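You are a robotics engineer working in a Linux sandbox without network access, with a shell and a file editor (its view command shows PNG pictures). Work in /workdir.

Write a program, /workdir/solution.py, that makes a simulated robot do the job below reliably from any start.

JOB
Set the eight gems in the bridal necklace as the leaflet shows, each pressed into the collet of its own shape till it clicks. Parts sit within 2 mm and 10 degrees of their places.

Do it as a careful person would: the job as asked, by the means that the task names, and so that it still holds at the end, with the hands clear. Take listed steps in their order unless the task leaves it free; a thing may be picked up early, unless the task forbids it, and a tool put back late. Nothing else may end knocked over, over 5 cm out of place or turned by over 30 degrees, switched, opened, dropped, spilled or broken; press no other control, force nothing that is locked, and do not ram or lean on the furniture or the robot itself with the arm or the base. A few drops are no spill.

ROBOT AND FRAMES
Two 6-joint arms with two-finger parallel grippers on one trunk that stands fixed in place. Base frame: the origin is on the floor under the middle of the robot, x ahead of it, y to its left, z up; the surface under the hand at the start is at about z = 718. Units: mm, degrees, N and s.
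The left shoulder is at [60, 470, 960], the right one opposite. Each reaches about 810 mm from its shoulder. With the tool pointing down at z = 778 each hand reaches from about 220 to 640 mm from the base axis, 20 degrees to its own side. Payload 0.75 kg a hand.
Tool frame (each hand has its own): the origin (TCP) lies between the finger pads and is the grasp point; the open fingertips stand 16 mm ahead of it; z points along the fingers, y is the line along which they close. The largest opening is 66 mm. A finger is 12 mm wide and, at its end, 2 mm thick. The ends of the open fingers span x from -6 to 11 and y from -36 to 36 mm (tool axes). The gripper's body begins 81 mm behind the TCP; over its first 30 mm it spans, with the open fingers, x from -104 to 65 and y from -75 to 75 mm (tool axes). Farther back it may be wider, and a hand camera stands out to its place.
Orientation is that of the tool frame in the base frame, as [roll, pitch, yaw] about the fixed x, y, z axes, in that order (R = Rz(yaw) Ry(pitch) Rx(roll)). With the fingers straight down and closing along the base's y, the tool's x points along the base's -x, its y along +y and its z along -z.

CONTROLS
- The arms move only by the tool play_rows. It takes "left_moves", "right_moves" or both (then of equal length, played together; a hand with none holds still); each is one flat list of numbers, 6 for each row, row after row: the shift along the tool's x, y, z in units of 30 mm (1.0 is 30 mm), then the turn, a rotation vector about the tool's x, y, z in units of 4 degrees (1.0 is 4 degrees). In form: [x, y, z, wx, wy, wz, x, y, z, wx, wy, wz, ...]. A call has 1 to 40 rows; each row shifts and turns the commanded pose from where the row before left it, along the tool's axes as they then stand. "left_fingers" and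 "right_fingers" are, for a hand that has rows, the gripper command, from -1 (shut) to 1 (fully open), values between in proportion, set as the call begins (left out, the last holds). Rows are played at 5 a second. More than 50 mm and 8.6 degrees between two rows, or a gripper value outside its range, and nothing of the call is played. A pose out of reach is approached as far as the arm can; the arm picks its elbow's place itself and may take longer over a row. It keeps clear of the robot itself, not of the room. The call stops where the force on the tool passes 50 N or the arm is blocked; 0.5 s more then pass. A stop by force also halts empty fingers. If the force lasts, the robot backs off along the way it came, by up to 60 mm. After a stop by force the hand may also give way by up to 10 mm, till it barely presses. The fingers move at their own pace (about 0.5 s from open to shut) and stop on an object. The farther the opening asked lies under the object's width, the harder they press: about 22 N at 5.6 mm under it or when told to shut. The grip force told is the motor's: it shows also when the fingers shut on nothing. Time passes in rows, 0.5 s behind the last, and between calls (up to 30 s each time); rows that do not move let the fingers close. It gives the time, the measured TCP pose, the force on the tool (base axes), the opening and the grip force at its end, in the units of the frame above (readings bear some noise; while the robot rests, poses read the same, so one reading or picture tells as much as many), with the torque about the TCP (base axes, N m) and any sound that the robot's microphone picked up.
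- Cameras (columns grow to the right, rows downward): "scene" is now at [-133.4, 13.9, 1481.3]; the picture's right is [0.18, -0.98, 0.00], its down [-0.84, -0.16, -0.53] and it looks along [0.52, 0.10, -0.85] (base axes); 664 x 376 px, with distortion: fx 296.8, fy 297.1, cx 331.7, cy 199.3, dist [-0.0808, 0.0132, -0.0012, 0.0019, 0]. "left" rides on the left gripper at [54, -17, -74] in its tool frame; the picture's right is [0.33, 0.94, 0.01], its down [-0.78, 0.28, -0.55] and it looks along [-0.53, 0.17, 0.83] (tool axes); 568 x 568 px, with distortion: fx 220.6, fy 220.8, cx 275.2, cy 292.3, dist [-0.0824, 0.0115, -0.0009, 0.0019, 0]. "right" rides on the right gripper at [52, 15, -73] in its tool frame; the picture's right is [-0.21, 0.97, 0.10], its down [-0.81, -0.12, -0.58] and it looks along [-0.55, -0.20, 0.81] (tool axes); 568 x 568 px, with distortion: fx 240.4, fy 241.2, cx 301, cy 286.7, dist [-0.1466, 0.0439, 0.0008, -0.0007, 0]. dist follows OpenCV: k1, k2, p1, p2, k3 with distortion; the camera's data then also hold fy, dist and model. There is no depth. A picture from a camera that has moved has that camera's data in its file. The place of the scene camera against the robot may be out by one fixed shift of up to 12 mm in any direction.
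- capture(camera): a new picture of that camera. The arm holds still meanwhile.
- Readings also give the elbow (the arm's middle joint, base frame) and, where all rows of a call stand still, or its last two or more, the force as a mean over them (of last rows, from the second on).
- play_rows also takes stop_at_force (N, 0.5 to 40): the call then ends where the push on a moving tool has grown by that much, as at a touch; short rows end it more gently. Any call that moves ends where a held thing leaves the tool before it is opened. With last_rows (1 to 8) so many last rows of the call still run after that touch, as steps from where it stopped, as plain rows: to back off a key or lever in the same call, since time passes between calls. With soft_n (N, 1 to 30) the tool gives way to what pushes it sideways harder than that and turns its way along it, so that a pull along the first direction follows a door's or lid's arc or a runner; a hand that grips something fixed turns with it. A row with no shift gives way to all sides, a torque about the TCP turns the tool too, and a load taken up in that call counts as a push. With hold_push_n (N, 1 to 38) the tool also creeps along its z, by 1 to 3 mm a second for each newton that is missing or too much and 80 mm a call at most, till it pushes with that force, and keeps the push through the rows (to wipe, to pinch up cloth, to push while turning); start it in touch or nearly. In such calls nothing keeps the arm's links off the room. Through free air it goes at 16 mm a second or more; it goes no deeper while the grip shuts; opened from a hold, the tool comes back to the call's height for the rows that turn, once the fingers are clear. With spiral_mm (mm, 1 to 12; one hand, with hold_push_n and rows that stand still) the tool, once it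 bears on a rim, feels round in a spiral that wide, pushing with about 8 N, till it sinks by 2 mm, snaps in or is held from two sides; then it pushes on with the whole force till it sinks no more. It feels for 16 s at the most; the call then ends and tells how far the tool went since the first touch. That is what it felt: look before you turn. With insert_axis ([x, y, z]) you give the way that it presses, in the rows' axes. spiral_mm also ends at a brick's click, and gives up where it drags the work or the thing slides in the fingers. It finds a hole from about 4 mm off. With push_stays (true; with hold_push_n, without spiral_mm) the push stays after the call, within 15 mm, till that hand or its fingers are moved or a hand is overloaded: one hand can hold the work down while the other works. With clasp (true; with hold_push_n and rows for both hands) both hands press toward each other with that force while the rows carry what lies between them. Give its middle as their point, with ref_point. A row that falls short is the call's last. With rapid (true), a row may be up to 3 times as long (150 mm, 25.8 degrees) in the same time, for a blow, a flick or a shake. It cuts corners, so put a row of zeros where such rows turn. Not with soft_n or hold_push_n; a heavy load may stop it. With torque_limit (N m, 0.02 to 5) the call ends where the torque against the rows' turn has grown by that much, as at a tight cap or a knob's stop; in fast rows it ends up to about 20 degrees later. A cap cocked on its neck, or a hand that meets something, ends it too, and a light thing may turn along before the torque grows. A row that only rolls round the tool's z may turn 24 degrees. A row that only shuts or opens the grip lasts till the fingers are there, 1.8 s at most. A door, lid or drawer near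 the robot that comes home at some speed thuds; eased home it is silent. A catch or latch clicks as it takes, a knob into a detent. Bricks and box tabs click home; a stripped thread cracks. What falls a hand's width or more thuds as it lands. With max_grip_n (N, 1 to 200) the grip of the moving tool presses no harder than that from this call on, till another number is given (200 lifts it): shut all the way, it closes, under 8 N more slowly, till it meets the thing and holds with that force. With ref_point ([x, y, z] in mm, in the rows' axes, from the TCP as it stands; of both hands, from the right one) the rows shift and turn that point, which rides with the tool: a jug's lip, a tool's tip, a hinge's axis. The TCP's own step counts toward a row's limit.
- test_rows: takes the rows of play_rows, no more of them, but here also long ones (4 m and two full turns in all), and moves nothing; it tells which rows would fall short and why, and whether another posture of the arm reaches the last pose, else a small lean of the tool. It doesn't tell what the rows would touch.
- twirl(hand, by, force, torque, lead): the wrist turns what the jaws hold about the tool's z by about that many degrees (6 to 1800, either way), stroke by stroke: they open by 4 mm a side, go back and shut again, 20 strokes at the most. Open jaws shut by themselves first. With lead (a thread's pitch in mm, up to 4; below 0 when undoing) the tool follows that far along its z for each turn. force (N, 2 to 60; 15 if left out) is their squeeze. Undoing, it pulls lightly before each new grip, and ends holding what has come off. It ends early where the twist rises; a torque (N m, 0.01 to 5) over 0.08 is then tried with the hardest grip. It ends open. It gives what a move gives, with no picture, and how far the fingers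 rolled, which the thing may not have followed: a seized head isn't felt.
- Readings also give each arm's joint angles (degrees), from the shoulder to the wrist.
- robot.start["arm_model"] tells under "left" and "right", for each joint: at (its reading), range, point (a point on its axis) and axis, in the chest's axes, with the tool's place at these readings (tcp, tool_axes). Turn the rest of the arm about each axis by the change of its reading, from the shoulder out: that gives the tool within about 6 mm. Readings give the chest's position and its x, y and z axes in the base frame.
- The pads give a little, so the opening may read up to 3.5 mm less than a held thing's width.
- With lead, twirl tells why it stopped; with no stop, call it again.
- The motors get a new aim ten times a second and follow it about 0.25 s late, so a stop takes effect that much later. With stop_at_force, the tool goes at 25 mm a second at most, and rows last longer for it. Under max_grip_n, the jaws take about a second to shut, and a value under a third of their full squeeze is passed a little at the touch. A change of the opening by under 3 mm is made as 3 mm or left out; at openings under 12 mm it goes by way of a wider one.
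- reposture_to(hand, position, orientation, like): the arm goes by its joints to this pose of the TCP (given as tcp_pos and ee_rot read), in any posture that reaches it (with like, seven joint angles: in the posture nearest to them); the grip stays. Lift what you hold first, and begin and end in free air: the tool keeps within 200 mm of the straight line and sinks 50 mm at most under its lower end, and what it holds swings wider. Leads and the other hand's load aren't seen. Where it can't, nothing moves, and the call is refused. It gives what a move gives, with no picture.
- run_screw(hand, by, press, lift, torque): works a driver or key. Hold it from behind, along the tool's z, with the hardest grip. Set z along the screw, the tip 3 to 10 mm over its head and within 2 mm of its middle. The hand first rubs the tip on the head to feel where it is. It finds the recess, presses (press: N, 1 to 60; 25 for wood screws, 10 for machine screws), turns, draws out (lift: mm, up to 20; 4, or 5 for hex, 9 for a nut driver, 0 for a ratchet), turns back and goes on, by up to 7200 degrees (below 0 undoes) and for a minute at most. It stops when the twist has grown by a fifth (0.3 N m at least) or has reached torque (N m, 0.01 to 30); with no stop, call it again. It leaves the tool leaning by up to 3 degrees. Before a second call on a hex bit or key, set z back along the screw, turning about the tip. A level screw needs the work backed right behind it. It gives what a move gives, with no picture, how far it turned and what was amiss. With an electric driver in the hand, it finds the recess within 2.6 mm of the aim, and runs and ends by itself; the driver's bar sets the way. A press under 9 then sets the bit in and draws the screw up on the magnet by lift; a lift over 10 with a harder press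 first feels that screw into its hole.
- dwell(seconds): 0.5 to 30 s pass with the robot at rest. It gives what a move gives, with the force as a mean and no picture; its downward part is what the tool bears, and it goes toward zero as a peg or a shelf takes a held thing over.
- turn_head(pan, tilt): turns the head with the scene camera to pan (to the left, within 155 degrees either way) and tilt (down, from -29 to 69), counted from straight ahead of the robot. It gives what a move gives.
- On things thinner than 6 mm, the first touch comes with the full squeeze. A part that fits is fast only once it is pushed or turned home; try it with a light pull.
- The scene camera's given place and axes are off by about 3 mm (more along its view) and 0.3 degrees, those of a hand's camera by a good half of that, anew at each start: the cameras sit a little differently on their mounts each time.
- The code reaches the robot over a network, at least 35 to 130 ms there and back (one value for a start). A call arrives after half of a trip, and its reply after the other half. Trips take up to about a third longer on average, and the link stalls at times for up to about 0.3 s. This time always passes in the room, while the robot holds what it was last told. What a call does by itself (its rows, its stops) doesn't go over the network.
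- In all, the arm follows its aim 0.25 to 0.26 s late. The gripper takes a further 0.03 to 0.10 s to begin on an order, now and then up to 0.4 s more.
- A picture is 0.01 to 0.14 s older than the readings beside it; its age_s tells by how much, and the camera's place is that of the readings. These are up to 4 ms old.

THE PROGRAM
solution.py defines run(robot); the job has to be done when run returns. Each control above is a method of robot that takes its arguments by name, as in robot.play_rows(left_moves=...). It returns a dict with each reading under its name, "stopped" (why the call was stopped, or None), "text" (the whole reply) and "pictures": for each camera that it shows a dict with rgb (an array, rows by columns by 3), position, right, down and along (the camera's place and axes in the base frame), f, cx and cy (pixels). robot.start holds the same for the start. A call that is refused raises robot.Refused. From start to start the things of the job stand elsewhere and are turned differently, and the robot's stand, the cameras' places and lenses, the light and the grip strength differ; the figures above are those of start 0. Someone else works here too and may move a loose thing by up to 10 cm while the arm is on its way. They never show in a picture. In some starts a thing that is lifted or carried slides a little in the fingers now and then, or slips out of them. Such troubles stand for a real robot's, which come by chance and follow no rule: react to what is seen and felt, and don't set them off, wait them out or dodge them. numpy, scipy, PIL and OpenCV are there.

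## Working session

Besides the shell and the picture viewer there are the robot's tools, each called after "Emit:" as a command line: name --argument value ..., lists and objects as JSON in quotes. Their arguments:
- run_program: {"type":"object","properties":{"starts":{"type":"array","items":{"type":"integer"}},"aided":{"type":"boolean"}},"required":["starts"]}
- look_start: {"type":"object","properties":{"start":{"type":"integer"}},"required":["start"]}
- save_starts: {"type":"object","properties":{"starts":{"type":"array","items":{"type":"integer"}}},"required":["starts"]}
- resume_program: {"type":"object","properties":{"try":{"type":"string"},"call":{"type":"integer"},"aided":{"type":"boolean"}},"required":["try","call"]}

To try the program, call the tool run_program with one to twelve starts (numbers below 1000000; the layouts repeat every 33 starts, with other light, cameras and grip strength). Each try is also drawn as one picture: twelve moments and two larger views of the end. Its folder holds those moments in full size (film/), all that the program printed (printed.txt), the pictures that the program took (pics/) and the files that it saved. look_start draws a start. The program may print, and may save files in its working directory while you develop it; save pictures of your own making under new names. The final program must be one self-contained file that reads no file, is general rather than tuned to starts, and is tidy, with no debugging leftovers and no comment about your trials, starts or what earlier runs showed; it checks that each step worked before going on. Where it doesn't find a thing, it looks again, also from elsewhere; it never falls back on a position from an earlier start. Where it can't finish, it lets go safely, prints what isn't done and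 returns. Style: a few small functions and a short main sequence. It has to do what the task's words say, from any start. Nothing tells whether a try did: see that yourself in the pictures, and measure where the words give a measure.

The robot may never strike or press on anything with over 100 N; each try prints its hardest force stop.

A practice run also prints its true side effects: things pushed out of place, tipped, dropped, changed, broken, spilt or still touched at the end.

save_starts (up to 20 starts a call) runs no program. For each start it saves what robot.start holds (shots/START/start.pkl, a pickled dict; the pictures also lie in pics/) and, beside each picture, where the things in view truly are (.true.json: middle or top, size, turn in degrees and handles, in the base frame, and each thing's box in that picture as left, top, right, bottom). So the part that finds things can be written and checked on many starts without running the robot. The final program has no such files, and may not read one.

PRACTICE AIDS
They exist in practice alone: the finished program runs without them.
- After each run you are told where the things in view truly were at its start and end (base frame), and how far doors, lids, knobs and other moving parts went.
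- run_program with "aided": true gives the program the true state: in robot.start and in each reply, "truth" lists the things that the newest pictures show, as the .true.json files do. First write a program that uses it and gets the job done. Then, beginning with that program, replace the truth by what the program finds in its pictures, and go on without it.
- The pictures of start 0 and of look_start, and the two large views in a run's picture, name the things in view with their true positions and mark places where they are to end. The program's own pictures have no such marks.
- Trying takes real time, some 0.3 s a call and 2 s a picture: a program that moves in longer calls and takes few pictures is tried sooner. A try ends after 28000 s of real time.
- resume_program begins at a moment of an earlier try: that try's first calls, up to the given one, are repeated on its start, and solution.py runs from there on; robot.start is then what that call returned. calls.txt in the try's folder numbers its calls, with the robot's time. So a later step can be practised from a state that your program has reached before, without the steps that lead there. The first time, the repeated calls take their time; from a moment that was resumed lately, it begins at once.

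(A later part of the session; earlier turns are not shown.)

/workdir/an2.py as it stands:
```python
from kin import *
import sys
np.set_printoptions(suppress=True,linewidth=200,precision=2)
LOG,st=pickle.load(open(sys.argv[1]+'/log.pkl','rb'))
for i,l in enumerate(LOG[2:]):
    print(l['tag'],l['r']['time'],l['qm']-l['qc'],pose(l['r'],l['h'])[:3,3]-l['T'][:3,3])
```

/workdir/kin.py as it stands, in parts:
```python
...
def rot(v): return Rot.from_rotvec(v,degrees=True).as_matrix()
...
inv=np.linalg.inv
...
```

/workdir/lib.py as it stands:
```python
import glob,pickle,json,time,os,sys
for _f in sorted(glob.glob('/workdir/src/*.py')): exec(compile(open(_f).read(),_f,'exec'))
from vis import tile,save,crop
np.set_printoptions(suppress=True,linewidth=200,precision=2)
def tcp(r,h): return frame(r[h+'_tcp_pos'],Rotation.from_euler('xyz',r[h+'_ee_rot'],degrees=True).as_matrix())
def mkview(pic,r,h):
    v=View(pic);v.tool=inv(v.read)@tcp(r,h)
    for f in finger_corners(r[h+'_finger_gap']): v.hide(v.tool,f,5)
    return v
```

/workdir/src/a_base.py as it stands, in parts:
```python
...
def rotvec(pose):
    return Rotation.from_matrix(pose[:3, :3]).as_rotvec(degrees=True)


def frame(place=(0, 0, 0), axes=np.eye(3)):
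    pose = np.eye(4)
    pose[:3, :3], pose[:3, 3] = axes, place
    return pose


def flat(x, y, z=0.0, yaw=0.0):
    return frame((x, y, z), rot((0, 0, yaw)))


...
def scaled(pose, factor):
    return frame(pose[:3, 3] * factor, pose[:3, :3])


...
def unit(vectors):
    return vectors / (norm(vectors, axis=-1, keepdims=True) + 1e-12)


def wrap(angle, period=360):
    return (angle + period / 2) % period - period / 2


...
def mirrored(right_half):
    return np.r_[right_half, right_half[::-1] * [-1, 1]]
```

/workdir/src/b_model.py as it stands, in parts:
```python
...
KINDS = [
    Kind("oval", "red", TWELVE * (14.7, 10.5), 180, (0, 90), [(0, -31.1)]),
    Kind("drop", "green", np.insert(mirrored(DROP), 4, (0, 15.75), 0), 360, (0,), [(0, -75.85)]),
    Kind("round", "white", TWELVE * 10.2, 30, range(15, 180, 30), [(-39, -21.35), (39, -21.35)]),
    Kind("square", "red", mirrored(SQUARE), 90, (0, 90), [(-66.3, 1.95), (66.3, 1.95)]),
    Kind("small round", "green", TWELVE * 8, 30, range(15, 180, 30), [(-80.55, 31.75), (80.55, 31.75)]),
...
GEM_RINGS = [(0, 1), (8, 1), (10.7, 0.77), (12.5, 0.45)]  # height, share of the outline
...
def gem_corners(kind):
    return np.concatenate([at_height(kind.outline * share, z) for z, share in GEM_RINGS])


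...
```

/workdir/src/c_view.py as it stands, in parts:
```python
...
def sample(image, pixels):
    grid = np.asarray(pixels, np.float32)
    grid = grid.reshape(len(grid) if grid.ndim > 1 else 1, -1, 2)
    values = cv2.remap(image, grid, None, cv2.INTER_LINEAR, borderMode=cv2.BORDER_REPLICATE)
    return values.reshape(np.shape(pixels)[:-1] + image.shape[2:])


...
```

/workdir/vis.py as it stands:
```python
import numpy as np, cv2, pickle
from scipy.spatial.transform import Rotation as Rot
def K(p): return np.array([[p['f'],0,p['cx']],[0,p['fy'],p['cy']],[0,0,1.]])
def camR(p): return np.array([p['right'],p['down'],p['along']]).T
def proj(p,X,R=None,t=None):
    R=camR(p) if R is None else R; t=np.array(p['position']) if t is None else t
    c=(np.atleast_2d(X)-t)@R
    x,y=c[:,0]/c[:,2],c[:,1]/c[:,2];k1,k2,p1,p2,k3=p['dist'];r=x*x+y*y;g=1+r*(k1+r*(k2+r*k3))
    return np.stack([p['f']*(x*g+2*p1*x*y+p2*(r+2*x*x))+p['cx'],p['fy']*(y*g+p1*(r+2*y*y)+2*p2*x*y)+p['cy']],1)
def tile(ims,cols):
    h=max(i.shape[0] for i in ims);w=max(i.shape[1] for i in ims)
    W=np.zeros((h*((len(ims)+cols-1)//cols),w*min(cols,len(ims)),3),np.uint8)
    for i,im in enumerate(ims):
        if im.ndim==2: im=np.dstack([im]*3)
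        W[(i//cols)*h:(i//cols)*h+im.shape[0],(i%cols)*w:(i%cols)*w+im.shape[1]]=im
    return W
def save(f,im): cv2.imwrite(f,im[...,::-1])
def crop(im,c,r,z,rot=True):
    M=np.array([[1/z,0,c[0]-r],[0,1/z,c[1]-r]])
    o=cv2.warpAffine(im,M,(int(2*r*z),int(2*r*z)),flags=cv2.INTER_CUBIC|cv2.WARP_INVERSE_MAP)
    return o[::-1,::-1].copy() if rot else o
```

```bash
cd /workdir; python3 an2.py $(ls -d runs/* | tail -1)
```

```text
rep 6.6 [-0.15  0.05 -0.34 -0.3   0.53 -0.2 ] [ 1.9 -1.5  1.1]
wait 8.0 [-0.15  0.05 -0.34 -0.3   0.53 -0.2 ] [ 1.9 -1.5  1.1]
rep 10.6 [-0.16 -0.31  0.29 -0.25 -0.11 -0.22] [ 1.6 -1.7  1.6]
wait 12.0 [-0.17 -0.28  0.22 -0.19  0.02 -0.27] [ 1.5 -1.8  1.6]
rep 14.6 [ 0.06 -0.4   0.41 -0.51 -0.03  0.14] [ 0.1 -1.3  1.9]
wait 16.0 [ 0.05 -0.47  0.5  -0.31 -0.13  0.12] [-0.3 -1.   2.1]
rep 18.6 [ 0.01 -0.35  0.29 -0.46  0.14  0.15] [ 0.4 -1.6  2. ]
wait 20.0 [ 0.   -0.23  0.06 -0.45  0.24  0.13] [ 0.8 -1.2  1.9]
rep 22.6 [-0.14 -0.36  0.54 -0.28 -0.29 -0.08] [ 1.2 -2.1  0.9]
wait 24.0 [-0.14 -0.35  0.52 -0.3  -0.28  0.04] [ 1.2 -2.1  0.9]
rep 26.6 [-0.06 -0.39  0.35 -0.42 -0.12 -0.03] [ 1.2 -1.4  2.2]
wait 28.0 [-0.04 -0.31  0.38 -0.3  -0.17  0.03] [ 0.6 -1.2  1.2]
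rep 30.6 [-0.01 -0.44  0.72 -0.45 -0.43  0.05] [ 0.4 -1.8  0.9]
wait 32.0 [-0.01 -0.43  0.68 -0.45 -0.41  0.06] [ 0.4 -1.7  0.9]
rep 34.6 [-0.08 -0.25  0.24 -0.53  0.12  0.01] [ 1.3 -2.2  1.3]
wait 36.0 [-0.1  -0.21  0.14 -0.48  0.26 -0.04] [ 1.3 -2.3  1.3]
slow 40.6 [-0.22 -0.08 -0.17 -0.2   0.44 -0.22] [ 2.  -2.   1.5]
slow 45.2 [-0.21 -0.25  0.01 -0.16  0.31 -0.13] [ 1.8 -1.9  2.3]
slow 49.9 [-0.22 -0.27  0.11 -0.28  0.17 -0.27] [ 2.2 -2.2  2.1]
slow 54.5 [-0.3  -0.46  0.46 -0.17 -0.16 -0.1 ] [ 2.3 -2.7  2.2]
slow 59.1 [-0.28 -0.3   0.09 -0.41  0.15 -0.37] [ 3.1 -2.6  2.5]
slow 63.7 [-0.21 -0.44  0.   -0.32  0.35 -0.27] [ 2.5 -1.9  4.2]
tiny 64.5 [-0.22 -0.44  0.   -0.32  0.35 -0.27] [ 2.5 -1.9  4.2]
tiny 65.2 [-0.22 -0.44  0.   -0.32  0.35 -0.27] [ 2.5 -1.9  4.2]
tiny 66.0 [-0.22 -0.44  0.   -0.32  0.35 -0.27] [ 2.5 -1.9  4.2]
tiny 66.8 [-0.22 -0.44  0.   -0.32  0.35 -0.27] [ 2.5 -1.9  4.2]
tiny 67.7 [-0.22 -0.44  0.   -0.32  0.35 -0.27] [ 2.51 -1.9   4.2 ]
tiny 68.5 [-0.22 -0.44  0.   -0.32  0.35 -0.27] [ 2.51 -1.9   4.2 ]
tiny 69.2 [-0.22 -0.44  0.   -0.32  0.35 -0.27] [ 2.51 -1.9   4.2 ]
tiny 70.0 [-0.22 -0.44  0.   -0.32  0.35 -0.27] [ 2.51 -1.91  4.2 ]
small 71.0 [-0.23 -0.46  0.02 -0.34  0.33 -0.29] [ 2.71 -2.04  4.31]
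small 72.0 [-0.25 -0.48  0.04 -0.36  0.31 -0.31] [ 2.92 -2.18  4.41]
small 73.0 [-0.21 -0.22 -0.11 -0.18  0.43 -0.16] [ 1.93 -1.83  2.52]
small 74.0 [-0.24 -0.23 -0.07 -0.09  0.34 -0.25] [ 2.05 -1.77  2.53]
small 75.0 [-0.26 -0.25 -0.05 -0.11  0.32 -0.27] [ 2.26 -1.91  2.64]
small 76.0 [-0.28 -0.27 -0.03 -0.13  0.3  -0.29] [ 2.47 -2.05  2.74]
small 77.0 [-0.3  -0.28 -0.01 -0.15  0.27 -0.31] [ 2.68 -2.19  2.75]
small 78.0 [-0.32 -0.3   0.01 -0.17  0.25 -0.33] [ 2.89 -2.33  2.86]
small 79.0 [-0.34 -0.32  0.03 -0.19  0.23 -0.35] [ 3.11 -2.48  2.96]
small 80.0 [-0.33 -0.35  0.07 -0.2   0.2  -0.44] [ 3.02 -2.42  3.07]
small 81.0 [-0.29 -0.36  0.08 -0.28  0.09 -0.38] [ 3.13 -2.06  3.18]
small 82.0 [-0.31 -0.38  0.1  -0.3   0.07 -0.4 ] [ 3.34 -2.2   3.28]
small 83.0 [-0.33 -0.4   0.12 -0.32  0.05 -0.42] [ 3.56 -2.34  3.39]
small 84.0 [-0.35 -0.41  0.15 -0.34  0.02 -0.44] [ 3.77 -2.48  3.4 ]
small 85.0 [-0.24 -0.27  0.08 -0.29  0.1  -0.36] [ 2.58 -2.02  2.2 ]
small 86.0 [-0.26 -0.27 -0.06 -0.14  0.38 -0.18] [ 2.3  -2.06  2.81]
small 87.0 [-0.28 -0.29 -0.04 -0.16  0.36 -0.2 ] [ 2.51 -2.2   2.92]
small 88.0 [-0.3  -0.31 -0.02 -0.18  0.34 -0.22] [ 2.72 -2.34  3.02]
small 89.0 [-0.32 -0.33  0.   -0.2   0.32 -0.24] [ 2.93 -2.48  3.13]
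small 90.0 [-0.33 -0.34  0.01 -0.24  0.32 -0.15] [ 3.15 -2.62  3.24]
shoulder 91.0 [-0.36 -0.17 -0.38 -0.24  0.79 -0.18] [ 3.48 -2.76  3.43]
shoulder 92.0 [-0.35 -0.21 -0.34 -0.2   0.67 -0.17] [ 3.42 -2.4   3.61]
shoulder 93.0 [-0.25 -0.07 -0.52 -0.22  0.96 -0.15] [ 2.47 -2.13  2.99]
shoulder 94.0 [-0.26 -0.09 -0.65 -0.27  0.82 -0.13] [ 3.41 -1.25  3.98]
shoulder 95.0 [-0.26 -0.03 -0.81 -0.22  0.81 -0.15] [ 3.77 -0.57  4.26]
shoulder 96.0 [-0.27 -0.02 -0.73 -0.19  0.84 -0.16] [ 3.42 -0.98  3.73]
shoulder 97.0 [-0.26 -0.09 -0.74 -0.19  0.72 -0.15] [ 3.78 -0.38  4.51]
shoulder 98.0 [-0.25 -0.03 -0.86 -0.2   0.8  -0.12] [ 3.84 -0.18  4.48]
shoulder 99.0 [-0.26 -0.03 -0.79 -0.2   0.75 -0.22] [ 3.81 -0.38  4.15]
shoulder 100.0 [-0.24 -0.02 -0.78 -0.27  0.66 -0.14] [ 3.88 -0.17  4.02]
shoulder 101.0 [-0.3  -0.06 -0.82 -0.17  0.72 -0.26] [ 4.26 -0.25  4.59]
shoulder 102.0 [-0.28  0.04 -0.72 -0.25  0.67 -0.17] [ 3.84 -0.83  3.05]
```

```bash
cd /workdir; sed -i 's/^GEM_RINGS = .*/GEM_RINGS = [(0, 1), (1.3, 1), (8, 1), (10.7, 0.77), (12.5, 0.45)]  # height, share of the outline/' src/b_model.py
cat > src/e_gem.py <<'E'
# ---------------------------------------------------------------- seeing a gem

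def gem_facets(kind):
    """Corner numbers of each facet, anticlockwise as seen from outside."""
    rings = np.arange(len(GEM_RINGS) * len(kind.outline)).reshape(len(GEM_RINGS), -1)
    after = np.roll(rings, -1, 1)
    sides = np.stack([rings[:-1], after[:-1], after[1:], rings[1:]], -1).reshape(-1, 4)
    return list(sides) + [rings[-1], rings[0, ::-1]]


def depth_inside(polygon, pixels):
    """How far each pixel lies inside each side of a polygon that faces the camera."""
    along = unit(np.roll(polygon, -1, 0) - polygon)
    inward = np.c_[along[:, 1], -along[:, 0]]
    return np.float32(inward @ pixels.T - (inward * polygon).sum(1)[:, None])


def cover(polygon, pixels, blur):
    return (0.5 + 0.5 * np.tanh(depth_inside(polygon, pixels) / blur)).prod(0)


def fit_gem(view, kind, guess, spreads, blurs=(3, 2, 1.5, 1.3, 1.3)):
    """Fits a gem of evenly coloured facets to the picture.

    spreads: how far it may be shifted along and turned about its own axes.
    Gives its pose in the camera's axes and the share of the contrast left unexplained.
    """
    corners, x, spreads = gem_corners(kind), np.zeros(6), np.array(spreads, float)

    def pose_at(x):
        return guess @ flat(0, 0, 6) @ frame(x[:3], rot(x[3:])) @ flat(0, 0, -6)

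    for blur in blurs:
        seen = view.pixels(pose_at(x), corners)
        rim = cv2.convexHull(np.float32(seen), clockwise=True, returnPoints=False).ravel()
        facets = [f for f in gem_facets(kind) if cv2.contourArea(np.float32(seen[f]), True) < -0.3]
        low, high = seen.min(0).astype(int) - 8, seen.max(0).astype(int) + 9
        pixels = np.mgrid[low[0]:high[0], low[1]:high[1]].reshape(2, -1).T
        away = -depth_inside(seen[rim], pixels).min(0)
        used = (away < 1.5 + 2 * blur) & (sample(view.free, pixels) > 0.99)
        if used.sum() < 0.6 * (away < 0).sum() + 20:
            return guess, 1
        pixels, away = pixels[used], away[used]
        softened = cv2.GaussianBlur(view.rgb, (0, 0), 0.8 * np.sqrt(blur ** 2 - 1.29 ** 2))
        colours = sample(softened, pixels)
        bearing = np.degrees(np.arctan2(*(pixels - seen.mean(0)).T))
        sectors = np.maximum(0, 1 - abs(wrap(bearing - np.arange(0, 360, 18)[:, None])) / 18)

        def layers(x):
            at = view.pixels(pose_at(x), corners)
            body = cover(at[rim], pixels, blur)
            parts = np.array([cover(at[f], pixels, blur) for f in facets]) + 1e-9
            return np.r_[parts * (body / parts.sum(0)), np.r_[sectors, [away / 4]] * (1 - body)].T

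        basis, weight = layers(x), np.ones((len(pixels), 1))
        colours -= colours.mean(0)
        for _ in range(2):
            solver = np.linalg.solve(basis.T @ (basis * weight) + 0.05 * np.eye(basis.shape[1]),
                                     (basis * weight).T)
            paint = solver @ colours
            error = basis @ paint - colours
            noise = np.median(norm(error, axis=1)) + 0.5
            weight = 1 / (1 + (norm(error, axis=1, keepdims=True) / (4 * noise)) ** 2)
        slopes = [(layers(x + step) - basis) @ paint / 0.02 for step in 0.02 * np.eye(6)]
        slopes = np.array([((s - basis @ (solver @ s)) * np.sqrt(weight)).ravel() for s in slopes])
        prior = (4 * noise / spreads) ** 2
        x -= np.linalg.solve(slopes @ slopes.T + np.diag(prior),
                             slopes @ (error * np.sqrt(weight)).ravel() + prior * x)
    view.last = pixels, basis @ paint, colours, error  #DEV
    return pose_at(x), norm(error) / norm(colours)


E
cat >> lib.py <<'E'
def draw_gem(v,kind,P,r=42,z=4.5,rgb=None):
    c=v.pixels(P,np.array([[0,0,6.]]))[0];im=crop((v.rgb if rgb is None else rgb).astype(np.uint8),c,r,z,False);s=(v.pixels(P,gem_corners(kind))-c+r)*z
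    for f in gem_facets(kind):
        if cv2.contourArea(np.float32(s[f]),True)<0:
            for p in s[f]: cv2.circle(im,tuple((p*16).round().astype(int)),20,(0,0,255),-1,cv2.LINE_AA,4)
    return im[::-1,::-1].copy()
def label(im,t,y=14): cv2.putText(im,t,(3,y),0,.45,(255,255,0),1,cv2.LINE_AA);return im
E
cat > t3.py <<'E'
from lib import *
L=pickle.load(open('runs/005_start0/log.pkl','rb'))
G=np.array([[507,188,64,0],[440,281,-122,2],[440,-264,7,1],[381,-196,-145,4],[513,-144,-154,3]]);sc=.968
ims=[];S=[]
for i in (14,15,16,17,20,21,22,23,24,25,26,27,28,29,30,31,32,33):
    h,r,p=L[i];g=G[norm(G[:,:2]-r[h+'_tcp_pos'][:2],axis=1).argmin()];v=mkview(p,r,h);kind=KINDS[g[3]]
    P0=scaled(inv(v.read)@flat(g[0],g[1],718.4,g[2]),1/sc);t=time.time()
    tr=[fit_gem(v,kind,P0@flat(0,0,0,-g[2])@flat(dx,dy,0,g[2]),[5,5,.2,.2,.2,5],(4,3,2,1.5)) for dx,dy in([(0,0)] if h=='left' else [(0,0),(0,-4),(0,-8),(3,-4),(-3,-4)])]
    P=min(tr,key=lambda a:a[1])[0];t=time.time()
    P,e=fit_gem(v,kind,P,[3,3,3,3,3,5],(2,1.5,1.3,1.3,1.3));D=inv(P0)@P
    print(i,kind.name,round(e,3),D[:3,3],rotvec(D),round(time.time()-t,2));ims.append(label(draw_gem(v,kind,P,40,4),str(i)));S.append((i,g[3],P))
pickle.dump(S,open('gemposes.pkl','wb'))
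save('pics/m1.png',tile(ims,6))
E
export OMP_NUM_THREADS=1; python3 t3.py
```

```text
14 oval 0.151 [-0.78  0.    0.96] [-0.58  0.4   2.55] 0.1
15 oval 0.344 [-1.79 -1.55 -1.96] [-4.43  4.1   4.89] 0.11
16 round 0.099 [ 1.69 -0.98  3.85] [ 1.64  1.08 -1.47] 0.1
17 round 0.117 [0.37 1.68 0.29] [1.79 3.86 0.29] 0.09
20 drop 0.213 [-1.82 -2.9   0.34] [ 5.09 -2.83  4.47] 0.09
21 drop 0.124 [ 4.82 -5.59 -0.25] [-3.07 -0.95  1.88] 0.09
22 drop 0.102 [-1.69 -2.21  1.94] [0.82 0.27 2.24] 0.08
23 drop 0.221 [-0.78 -5.5   0.16] [-1.43  3.87  3.86] 0.12
24 drop 0.249 [ 1.59  3.56 -1.91] [ 0.98 -0.45  3.76] 0.11
25 small round 0.131 [ 3.15  3.39 -1.53] [1.12 1.49 3.45] 0.09
26 small round 0.213 [-2.62  8.67 -1.31] [5.93 0.24 2.36] 0.08
27 small round 0.106 [3.04 2.01 0.51] [ 2.41 -0.89  2.69] 0.08
28 small round 0.208 [3.68 5.68 1.25] [-4.1   2.35  2.7 ] 0.09
29 small round 0.136 [-4.07 -2.89 -2.49] [-1.17  1.64  3.31] 0.09
30 square 0.176 [3.5  3.19 1.28] [4.19 4.53 2.79] 0.08
31 square 0.115 [ 3.48  3.66 -0.35] [ 1.26 -2.43  1.73] 0.08
32 square 0.168 [2.45 6.16 0.79] [2.15 5.44 2.06] 0.08
33 square 0.194 [ 3.74  1.53 -1.31] [ 1.9  -1.34  1.33] 0.08
```

View /workdir/pics/m1.png

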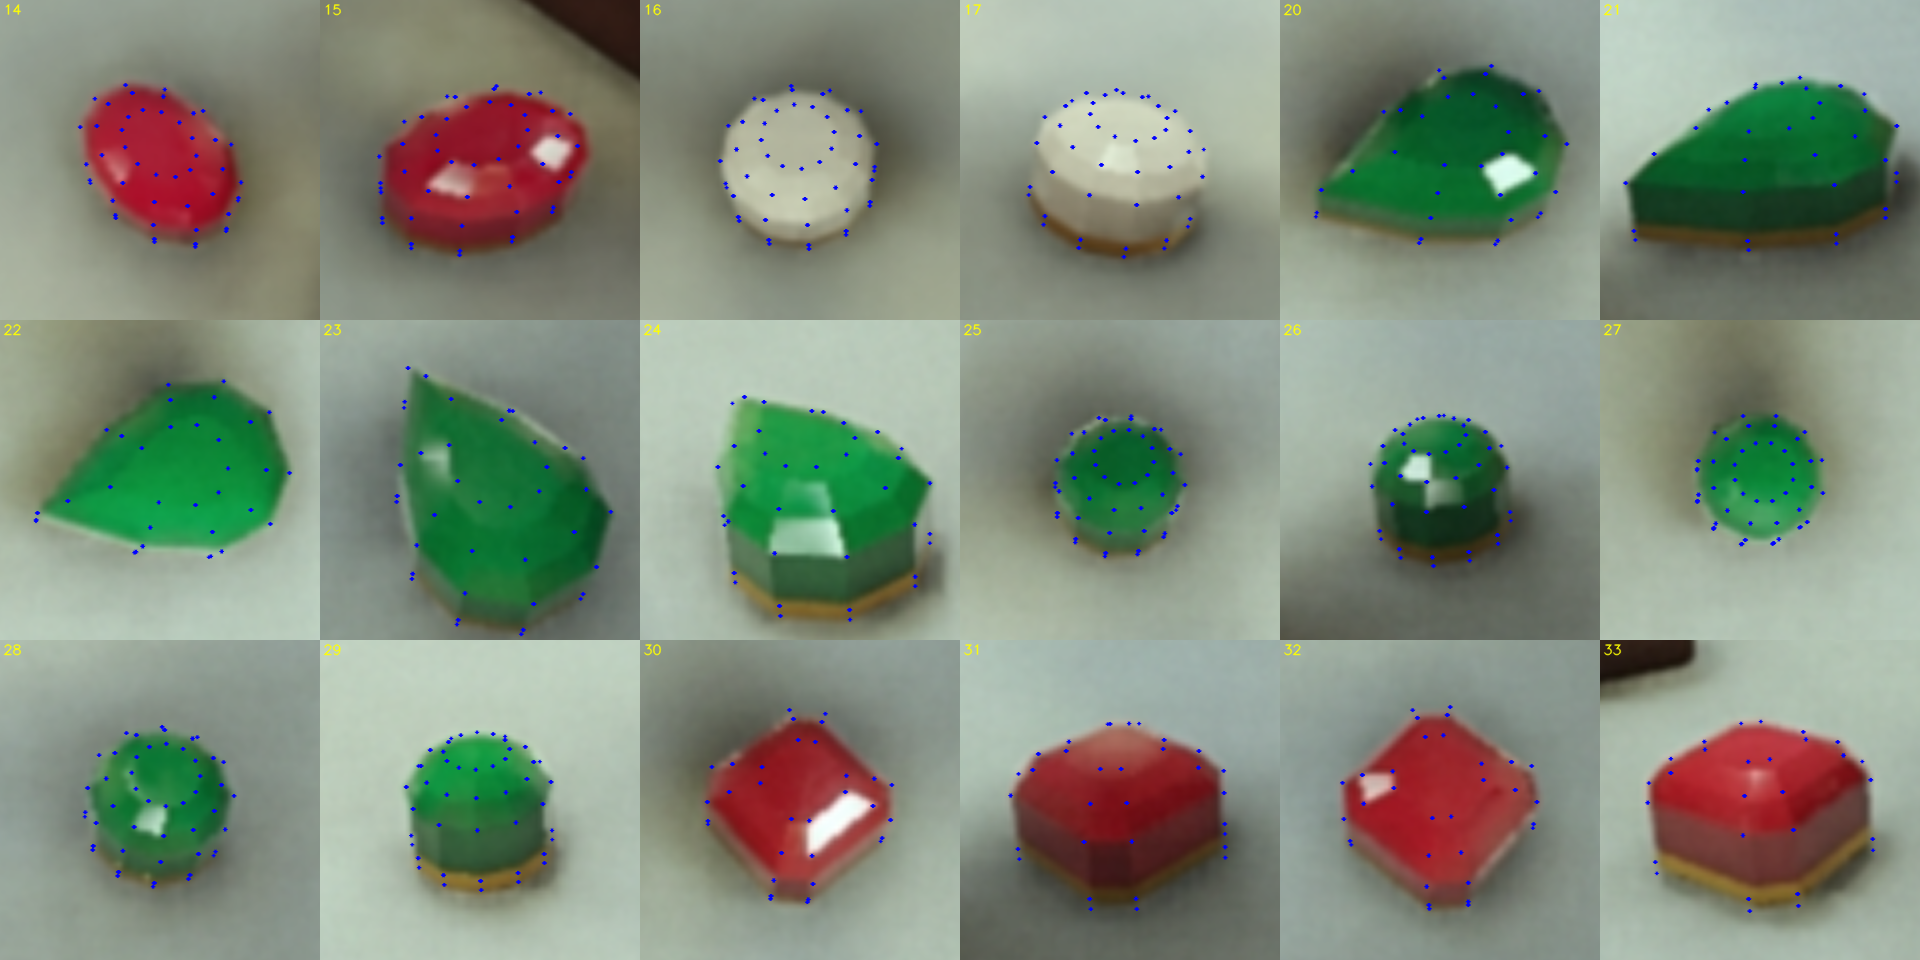

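```bash
cd /workdir; cat > t4.py <<'E'
from lib import *
import lib
L=pickle.load(open('runs/005_start0/log.pkl','rb'));S=pickle.load(open('gemposes.pkl','rb'))
V={i:mkview(L[i][2],L[i][1],L[i][0]) for i,_,_ in S}
def cost(sel=None,upd=False):
    out=[]
    for n,(i,k,P) in enumerate(S):
        if sel is not None and k not in sel: continue
        P,e=fit_gem(V[i],KINDS[k],P,[3,3,3,3,3,5],(1.5,1.3,1.3,1.3));out.append(np.log(e))
        if upd: S[n]=(i,k,P)
    return np.mean(out)
def rings(x): GEM_RINGS[:]=[(0,x[6]),(x[0],x[7]),(x[1],1),(x[2],x[3]),(x[5],x[4])]
def descend(x,st,setf,sel,rounds=3):
    x=np.array(x,float)
    for r in range(rounds):
        for j in range(len(x)):
            c=[]
            for d in(-1,0,1): y=x.copy();y[j]+=d*st[j];setf(y);c.append(cost(sel))
            den=c[0]-2*c[1]+c[2];x[j]+=st[j]*(np.clip(.5*(c[0]-c[2])/den,-2,2) if den>0 else np.sign(c[0]-c[2]))
            setf(x);cc=cost(sel,True)
        print(x.round(3).tolist(),cc,flush=True)
    return x
descend([1.3,7.5,10.5,.77,.45,12.5,1,1],[.2,.3,.3,.02,.03,.3,.01,.01],rings,(1,2,3,4))
for n,ph in((12,0),(12,15),(14,0),(14,180/14),(16,0),(16,180/16),(10,0),(10,18)):
    o=arc(1,np.arange(n)*360/n+ph);o=o/o.max(0)*(14.7,10.5);KINDS[0]=KINDS[0]._replace(outline=o);cost((0,),True);print(n,ph,cost((0,)))
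def sq(x): KINDS[3]=KINDS[3]._replace(outline=mirrored(np.array([(x[0], -9.5), (9.5, -x[0]), (9.5, x[0]), (x[0], 9.5)])))
descend([6.25],[.2],sq,(3,))
def dr(x): KINDS[1]=KINDS[1]._replace(outline=np.insert(mirrored(np.array([(x[0], -15.75), (x[1],x[2]), (10.8,x[3]), (x[4],x[5])])), 4, (0, 15.75), 0)+[0,x[6]])
descend([4.04,9.43,-11.28,-4.31,7.45,4.82,0],[.2]*6+[.5],dr,(1,),4)
E
export OMP_NUM_THREADS=1; time python3 t4.py
```

```text
[1.5, 8.1, 11.1, 0.776, 0.48, 12.224, 1.01, 0.992] -1.9454187142275086
[1.9, 8.7, 10.903, 0.8, 0.492, 12.185, 1.02, 0.972] -2.022995151874034
[2.3, 8.66, 10.811, 0.807, 0.496, 12.154, 1.013, 0.962] -2.0374381536824973
12 0 -1.7401452346414388
12 15 -1.4651025904798431
14 0 -1.7373396247467334
14 12.857142857142858 -1.699688745956475
16 0 -1.750885205999285
16 11.25 -1.7418960727527728
10 0 -1.2566072853585215
10 18 -1.7098852822635193
[6.502] -1.982873796656262
[6.509] -1.98357696284083
[6.51] -1.983578831001582
[3.819, 9.379, -11.41, -3.939, 7.503, 4.985, 0.967] -1.936606051260803
[3.935, 9.521, -11.347, -3.895, 7.481, 5.246, 1.788] -1.9590824106062534
[3.98, 9.59, -11.347, -3.932, 7.371, 5.394, 2.203] -1.9774578889236352
[3.973, 9.634, -11.354, -3.962, 7.282, 5.495, 2.464] -1.9763623788802267
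real	3m6.209s
user	2m58.457s
sys	0m5.492s
```

```bash
cd /workdir; cat > t5.py <<'E'
exec(open('t4.py').read().split('descend([1.3')[0])
raw={i:np.float32(L[i][2]['rgb']) for i in V}
rings([1.6,8.5,10.8,.8,.5,12.3,1,1])
KINDS[1]=KINDS[1]._replace(outline=KINDS[1].outline+[0,2.4]);cost(None,True);cost(None,True)
for g in(1,1.6,2.2):
    for i in V: V[i].rgb=cv2.GaussianBlur(255*(raw[i]/255)**g,(0,0),.6)
    print(g,cost())
ims=[]
for i,k,P in S:
  if i in(15,17,24,33):
    v=V[i];v.rgb=cv2.GaussianBlur(raw[i],(0,0),.6);P,e=fit_gem(v,KINDS[k],P,[3,3,3,3,3,5],(1.5,1.3,1.3,1.3))
    px,m,c,err=v.last;c0=v.pixels(P,np.array([[0,0,6.]]))[0].round().astype(int)
    a=raw[i];b=a*0;b[px[:,1],px[:,0]]=m+v.rgb[px[:,1],px[:,0]]-c;d=a*0+128;d[px[:,1],px[:,0]]-=3*err
    ims+=[cv2.resize(np.clip(x[c0[1]-34:c0[1]+34,c0[0]-34:c0[0]+34],0,255).astype(np.uint8)[::-1,::-1],None,fx=4.5,fy=4.5,interpolation=0) for x in(a,b,d)]
save('pics/m1.png',tile(ims,6))
E
export OMP_NUM_THREADS=1; time python3 t5.py
```

```text
1 -1.944703059652183
1.6 -1.9605109473382702
2.2 -1.926267408963274
real	0m8.421s
user	0m7.941s
sys	0m0.292s
```

View /workdir/pics/m1.png

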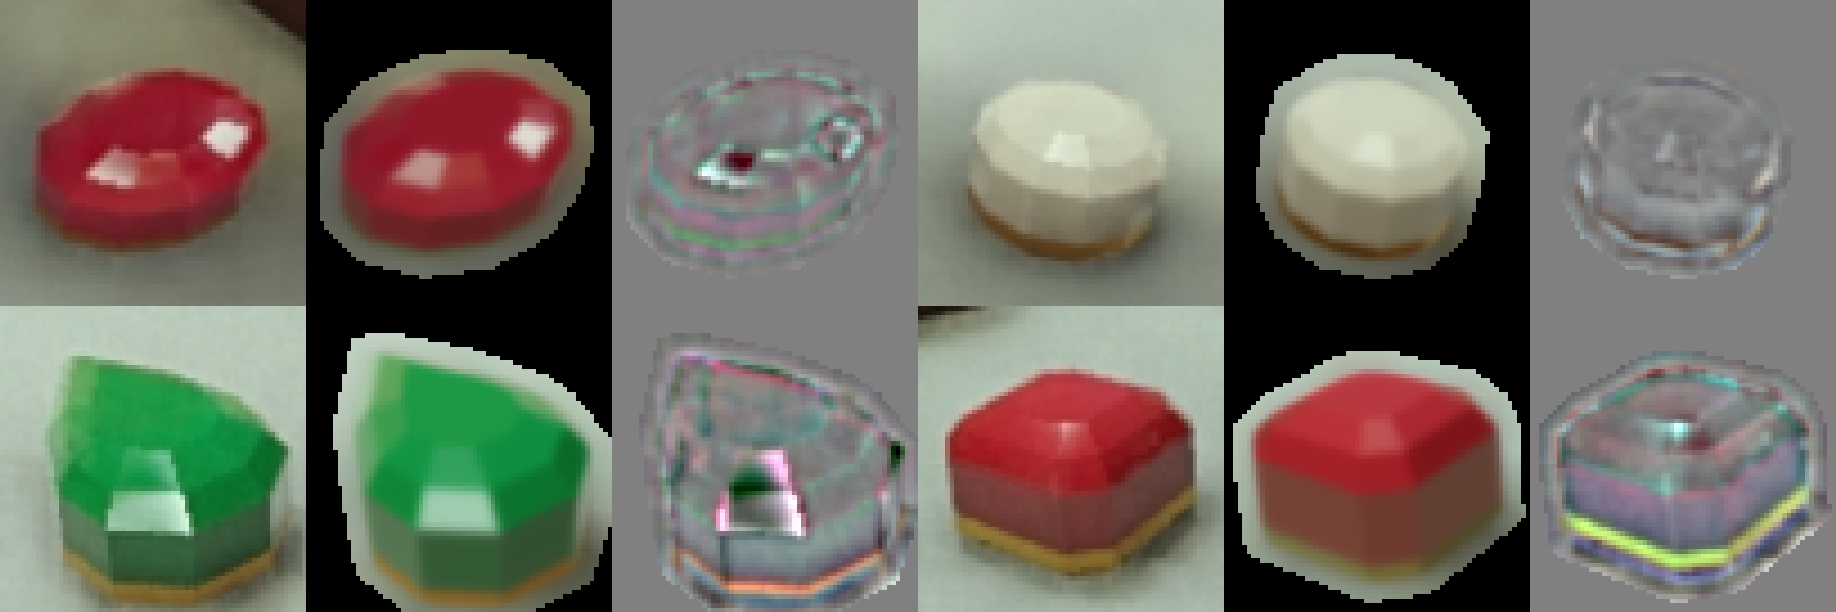

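```bash
cd /workdir && ls && wc -l src/*.py kin.py lib.py && cat src/a_base.py src/b_model.py src/c_view.py
```

```text
an1.py
an2.py
ba0.py
ba1.py
ba2.py
carve.py
gemposes.pkl
kin.py
lay.py
lib.py
mont.py
par.pkl
pics
poses0.pkl
r2.py
rect0.py
runs
shots
solution.py
src
start0
sz.py
t1.py
t2.py
t3.py
t4.py
t5.py
tab.py
tab.txt
vis.py
   91 src/a_base.py
   45 src/b_model.py
   99 src/c_view.py
  115 src/d_block.py
   72 src/e_gem.py
   49 kin.py
   16 lib.py
  487 total
"""Sets the eight gems of the bridal necklace, guided by the hand cameras.

The parts are modelled in the units of a setting block that is 250 wide; their
true size is measured at each start. Poses are 4 x 4 matrices, angles degrees.
"""
import itertools
from collections import namedtuple

import cv2
import numpy as np
from scipy import ndimage
from scipy.optimize import least_squares
from scipy.spatial.transform import Rotation

inv, norm = np.linalg.inv, np.linalg.norm


class Trouble(Exception):
    """A step did not work out."""


# ---------------------------------------------------------------- geometry

def rot(vector):
    return Rotation.from_rotvec(vector, degrees=True).as_matrix()


def rotvec(pose):
    return Rotation.from_matrix(pose[:3, :3]).as_rotvec(degrees=True)


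def frame(place=(0, 0, 0), axes=np.eye(3)):
    pose = np.eye(4)
    pose[:3, :3], pose[:3, 3] = axes, place
    return pose


def flat(x, y, z=0.0, yaw=0.0):
    return frame((x, y, z), rot((0, 0, yaw)))


def yaw_of(pose):
    return np.degrees(np.arctan2(pose[1, 0], pose[0, 0]))


def scaled(pose, factor):
    return frame(pose[:3, 3] * factor, pose[:3, :3])


def apply(pose, points):
    return np.asarray(points) @ pose[:3, :3].T + pose[:3, 3]


def unit(vectors):
    return vectors / (norm(vectors, axis=-1, keepdims=True) + 1e-12)


def wrap(angle, period=360):
    return (angle + period / 2) % period - period / 2


def at_height(points, z):
    return np.c_[points, np.full(len(points), z)]


def arc(radius, angles, centre=(0, 0)):
    return radius * np.c_[np.cos(np.radians(angles)), np.sin(np.radians(angles))] + centre


def grown(outline, margin):
    """An anticlockwise polygon with each side moved outward by margin."""
    along = unit(np.roll(outline, -1, 0) - outline)
    out = np.c_[along[:, 1], -along[:, 0]]
    before = np.roll(out, 1, 0)
    return outline + margin * (out + before) / (1 + (out * before).sum(1))[:, None]


def along_sides(corners, spacing, closed=True):
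    """Points on the sides of a polygon, each with the normal to its left."""
    rows = []
    for a, b in list(zip(corners, np.roll(corners, -1, 0)))[:None if closed else -1]:
        count = max(1, int(norm(b - a) / spacing))
        dx, dy = unit(b - a)
        rows += [[*(a + (b - a) * (i + 1) / (count + 1)), -dy, dx] for i in range(count)]
    return np.array(rows)


def mirrored(right_half):
    return np.r_[right_half, right_half[::-1] * [-1, 1]]


# ---------------------------------------------------------------- the parts

# repeat: the turn after which the gem looks the same; grips: the directions
# across which the fingers can hold it; seats: its collets on the block.
Kind = namedtuple("Kind", "name colour outline repeat grips seats")

DROP = np.array([(4.04, -15.75), (9.43, -11.28), (10.87, -4.31), (7.45, 4.82)])
SQUARE = np.array([(6.25, -9.5), (9.5, -6.25), (9.5, 6.25), (6.25, 9.5)])
TWELVE = arc(1, np.arange(12) * 30)

# In the order of the leaflet's steps.
KINDS = [
    Kind("oval", "red", TWELVE * (14.7, 10.5), 180, (0, 90), [(0, -31.1)]),
    Kind("drop", "green", np.insert(mirrored(DROP), 4, (0, 15.75), 0), 360, (0,), [(0, -75.85)]),
    Kind("round", "white", TWELVE * 10.2, 30, range(15, 180, 30), [(-39, -21.35), (39, -21.35)]),
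    Kind("square", "red", mirrored(SQUARE), 90, (0, 90), [(-66.3, 1.95), (66.3, 1.95)]),
    Kind("small round", "green", TWELVE * 8, 30, range(15, 180, 30), [(-80.55, 31.75), (80.55, 31.75)]),
]
GEM_RINGS = [(0, 1), (1.3, 1), (8, 1), (10.7, 0.77), (12.5, 0.45)]  # height, share of the outline
BLOCK = np.array([(125, 112.5), (-125, 112.5), (-125, -112.5), (125, -112.5)])
BLOCK_SIDE = np.r_[arc(3, [-75, -50, -25, 0], (-3, 3)), arc(3, [0, 25, 50], (-3, 19)),
                   arc(1.5, [45, 65, 85], (-5.5, 24.5))]  # outward offset, height
VELVET_Z, PLATE_Z, RIM_Z, PLAY = 26, 27.6, 31.5, 1.03
COLLAR = np.r_[arc(97.55, np.linspace(179.2, 360.8, 61), (0, 46.9)),
               arc(68.2, np.linspace(353.5, 186.5, 51), (0, 57.1))]
PENDANT = grown(KINDS[1].outline, 6.28) + KINDS[1].seats[0]
HOLES = [grown(kind.outline, PLAY) + seat for kind in KINDS for seat in kind.seats]
PEARLS = at_height(mirrored(arc(np.polyval([-0.00168, 0.0516, 100.41], np.arange(27))[:, None],
                                np.polyval([-0.00274, 3.223, -82.01], np.arange(27)), (0, 46.75))), 28.45)

# Corners of one finger in the tool's axes, with y counted outward from its pad.
FINGER = np.array([(x, y, z) for z, xs, thick in
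                   [(16, (-2.3, 7.7), 2.5), (-42, (-9, 24), 23), (-60, (-11, 33), 24), (-81, (-13, 36), 25)]
                   for x in xs for y in (0, thick)])
TIP = np.array([2.7, 0, 16])


def gem_corners(kind):
    return np.concatenate([at_height(kind.outline * share, z) for z, share in GEM_RINGS])


def finger_corners(gap):
    return [(FINGER + (0, gap / 2, 0)) * (1, side, 1) for side in (1, -1)]


# ---------------------------------------------------------------- pictures

class View:
    """One picture with its lens; `free` marks the pixels that nothing hides."""

    def __init__(self, picture):
        self.rgb = cv2.GaussianBlur(np.asarray(picture["rgb"], np.float32), (0, 0), 0.6)
        self.focal = np.array([picture["f"], picture.get("fy", picture["f"])])
        self.centre = np.array([picture["cx"], picture["cy"]])
        self.dist = np.array(picture.get("dist", np.zeros(5)), float)
        axes = np.array([picture["right"], picture["down"], picture["along"]]).T
        self.read = frame(picture["position"], Rotation.from_matrix(axes).as_matrix())
        self.free = np.zeros(self.rgb.shape[:2], np.float32)
        self.free[3:-3, 3:-3] = 1

    def pixels(self, pose, points):
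        """Where the points of a body show, given its pose in the camera's axes."""
        c = apply(pose, points)
        depth = np.maximum(c[..., 2], np.hypot(c[..., 0], c[..., 1]) / 3 + 1e-6)
        x, y = c[..., 0] / depth, c[..., 1] / depth
        k1, k2, p1, p2, k3 = self.dist
        r = np.minimum(x * x + y * y, 3.5)
        g = 1 + r * (k1 + r * (k2 + r * k3))
        return np.stack([x * g + 2 * p1 * x * y + p2 * (r + 2 * x * x),
                         y * g + 2 * p2 * x * y + p1 * (r + 2 * y * y)], -1) * self.focal + self.centre

    def shows(self, pose, points):
        c = apply(pose, points)
        ahead = np.hypot(c[..., 0], c[..., 1]) < 1.75 * c[..., 2]
        return ahead & (sample(self.free, self.pixels(pose, points)) > 0.99)

    def hide(self, pose, corners, margin=3):
        """Marks the pixels that a convex body covers."""
        between = [corners * t + corners[:, None] * (1 - t) for t in (0.2, 0.5)]
        pixels = self.pixels(pose, np.reshape(between, (-1, 3)))
        hull = cv2.convexHull(pixels.round().astype(np.int32))
        cv2.fillConvexPoly(self.free, hull, 0)
        cv2.polylines(self.free, [hull], True, 0, 2 * margin + 1)

    def from_above(self, pose, xs, ys, z):
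        """The colours on a level grid of a body, and which of them are in view."""
        grid = np.stack([*np.meshgrid(xs, ys), np.full((len(ys), len(xs)), z)], -1)
        return sample(self.rgb, self.pixels(pose, grid)), self.shows(pose, grid)


def sample(image, pixels):
    grid = np.asarray(pixels, np.float32)
    grid = grid.reshape(len(grid) if grid.ndim > 1 else 1, -1, 2)
    values = cv2.remap(image, grid, None, cv2.INTER_LINEAR, borderMode=cv2.BORDER_REPLICATE)
    return values.reshape(np.shape(pixels)[:-1] + image.shape[2:])


def peak_offset(before, peak, after):
    return np.clip(0.5 * (before - after) / np.minimum(before - 2 * peak + after, -1e-9), -1, 1)


def strongest(response, steps, least):
    """For each row the place of its best peak, nearer ones favoured, and its strength."""
    inner = response[:, 1:-1]
    peaks = inner * (inner >= response[:, :-2]) * (inner > response[:, 2:]) * (inner > least)
    best = (peaks / (1 + 2 * (steps[1:-1] / steps[-1]) ** 2)).argmax(1)
    rows = np.arange(len(best))
    fine = peak_offset(*(response[rows, best + i] for i in range(3)))
    return steps[best + 1] + fine * (steps[1] - steps[0]), peaks[rows, best]


def picture_normals(view, pose, points, tangents, sides):
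    """Pixels of edge points and the normals there that point to the given side."""
    pixels = view.pixels(pose, points)
    along = unit(view.pixels(pose, points + 0.1 * tangents) - pixels)
    normals = np.c_[along[:, 1], -along[:, 0]]
    towards = ((view.pixels(pose, points + 0.1 * sides) - pixels) * normals).sum(1)
    return pixels, normals * np.sign(towards)[:, None]


def robust_fit(misfit, spreads, tolerance, start=None):
    """Gauss-Newton with Cauchy weights; spreads are the prior sizes of the unknowns."""
    spreads = np.asarray(spreads, float)
    x = np.zeros(len(spreads)) if start is None else np.array(start, float)
    error = misfit(x)
    slopes = np.array([(misfit(x + step) - error) / 1e-3 for step in 1e-3 * np.eye(len(x))]).T
    prior, change = (tolerance / spreads) ** 2, np.zeros(len(x))
    for width in tolerance * np.array([4, 3, 2, 1.5, 1, 1, 1, 1]):
        weighted = slopes.T / (1 + ((error + slopes @ change) / width) ** 2)
        change = -np.linalg.solve(weighted @ slopes + np.diag(prior), weighted @ error + prior * x)
    return x + change


def masked_match(image, valid, pattern, inside):
    """Correlation of a pattern with the valid pixels, less where few of them overlap."""
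    def total(a, b):
        return cv2.matchTemplate(np.float32(a * valid), np.float32(b * inside), cv2.TM_CCORR)
    count = np.maximum(total(1, 1), 1)
    a, b = total(image, 1), total(1, pattern)
    spread = (total(image ** 2, 1) - a * a / count + 1) * (total(1, pattern ** 2) - b * b / count + 1)
    correlation = (total(image, pattern) - a * b / count) / np.sqrt(np.maximum(spread, 1))
    return correlation * (count / inside.sum()) ** 0.3
```

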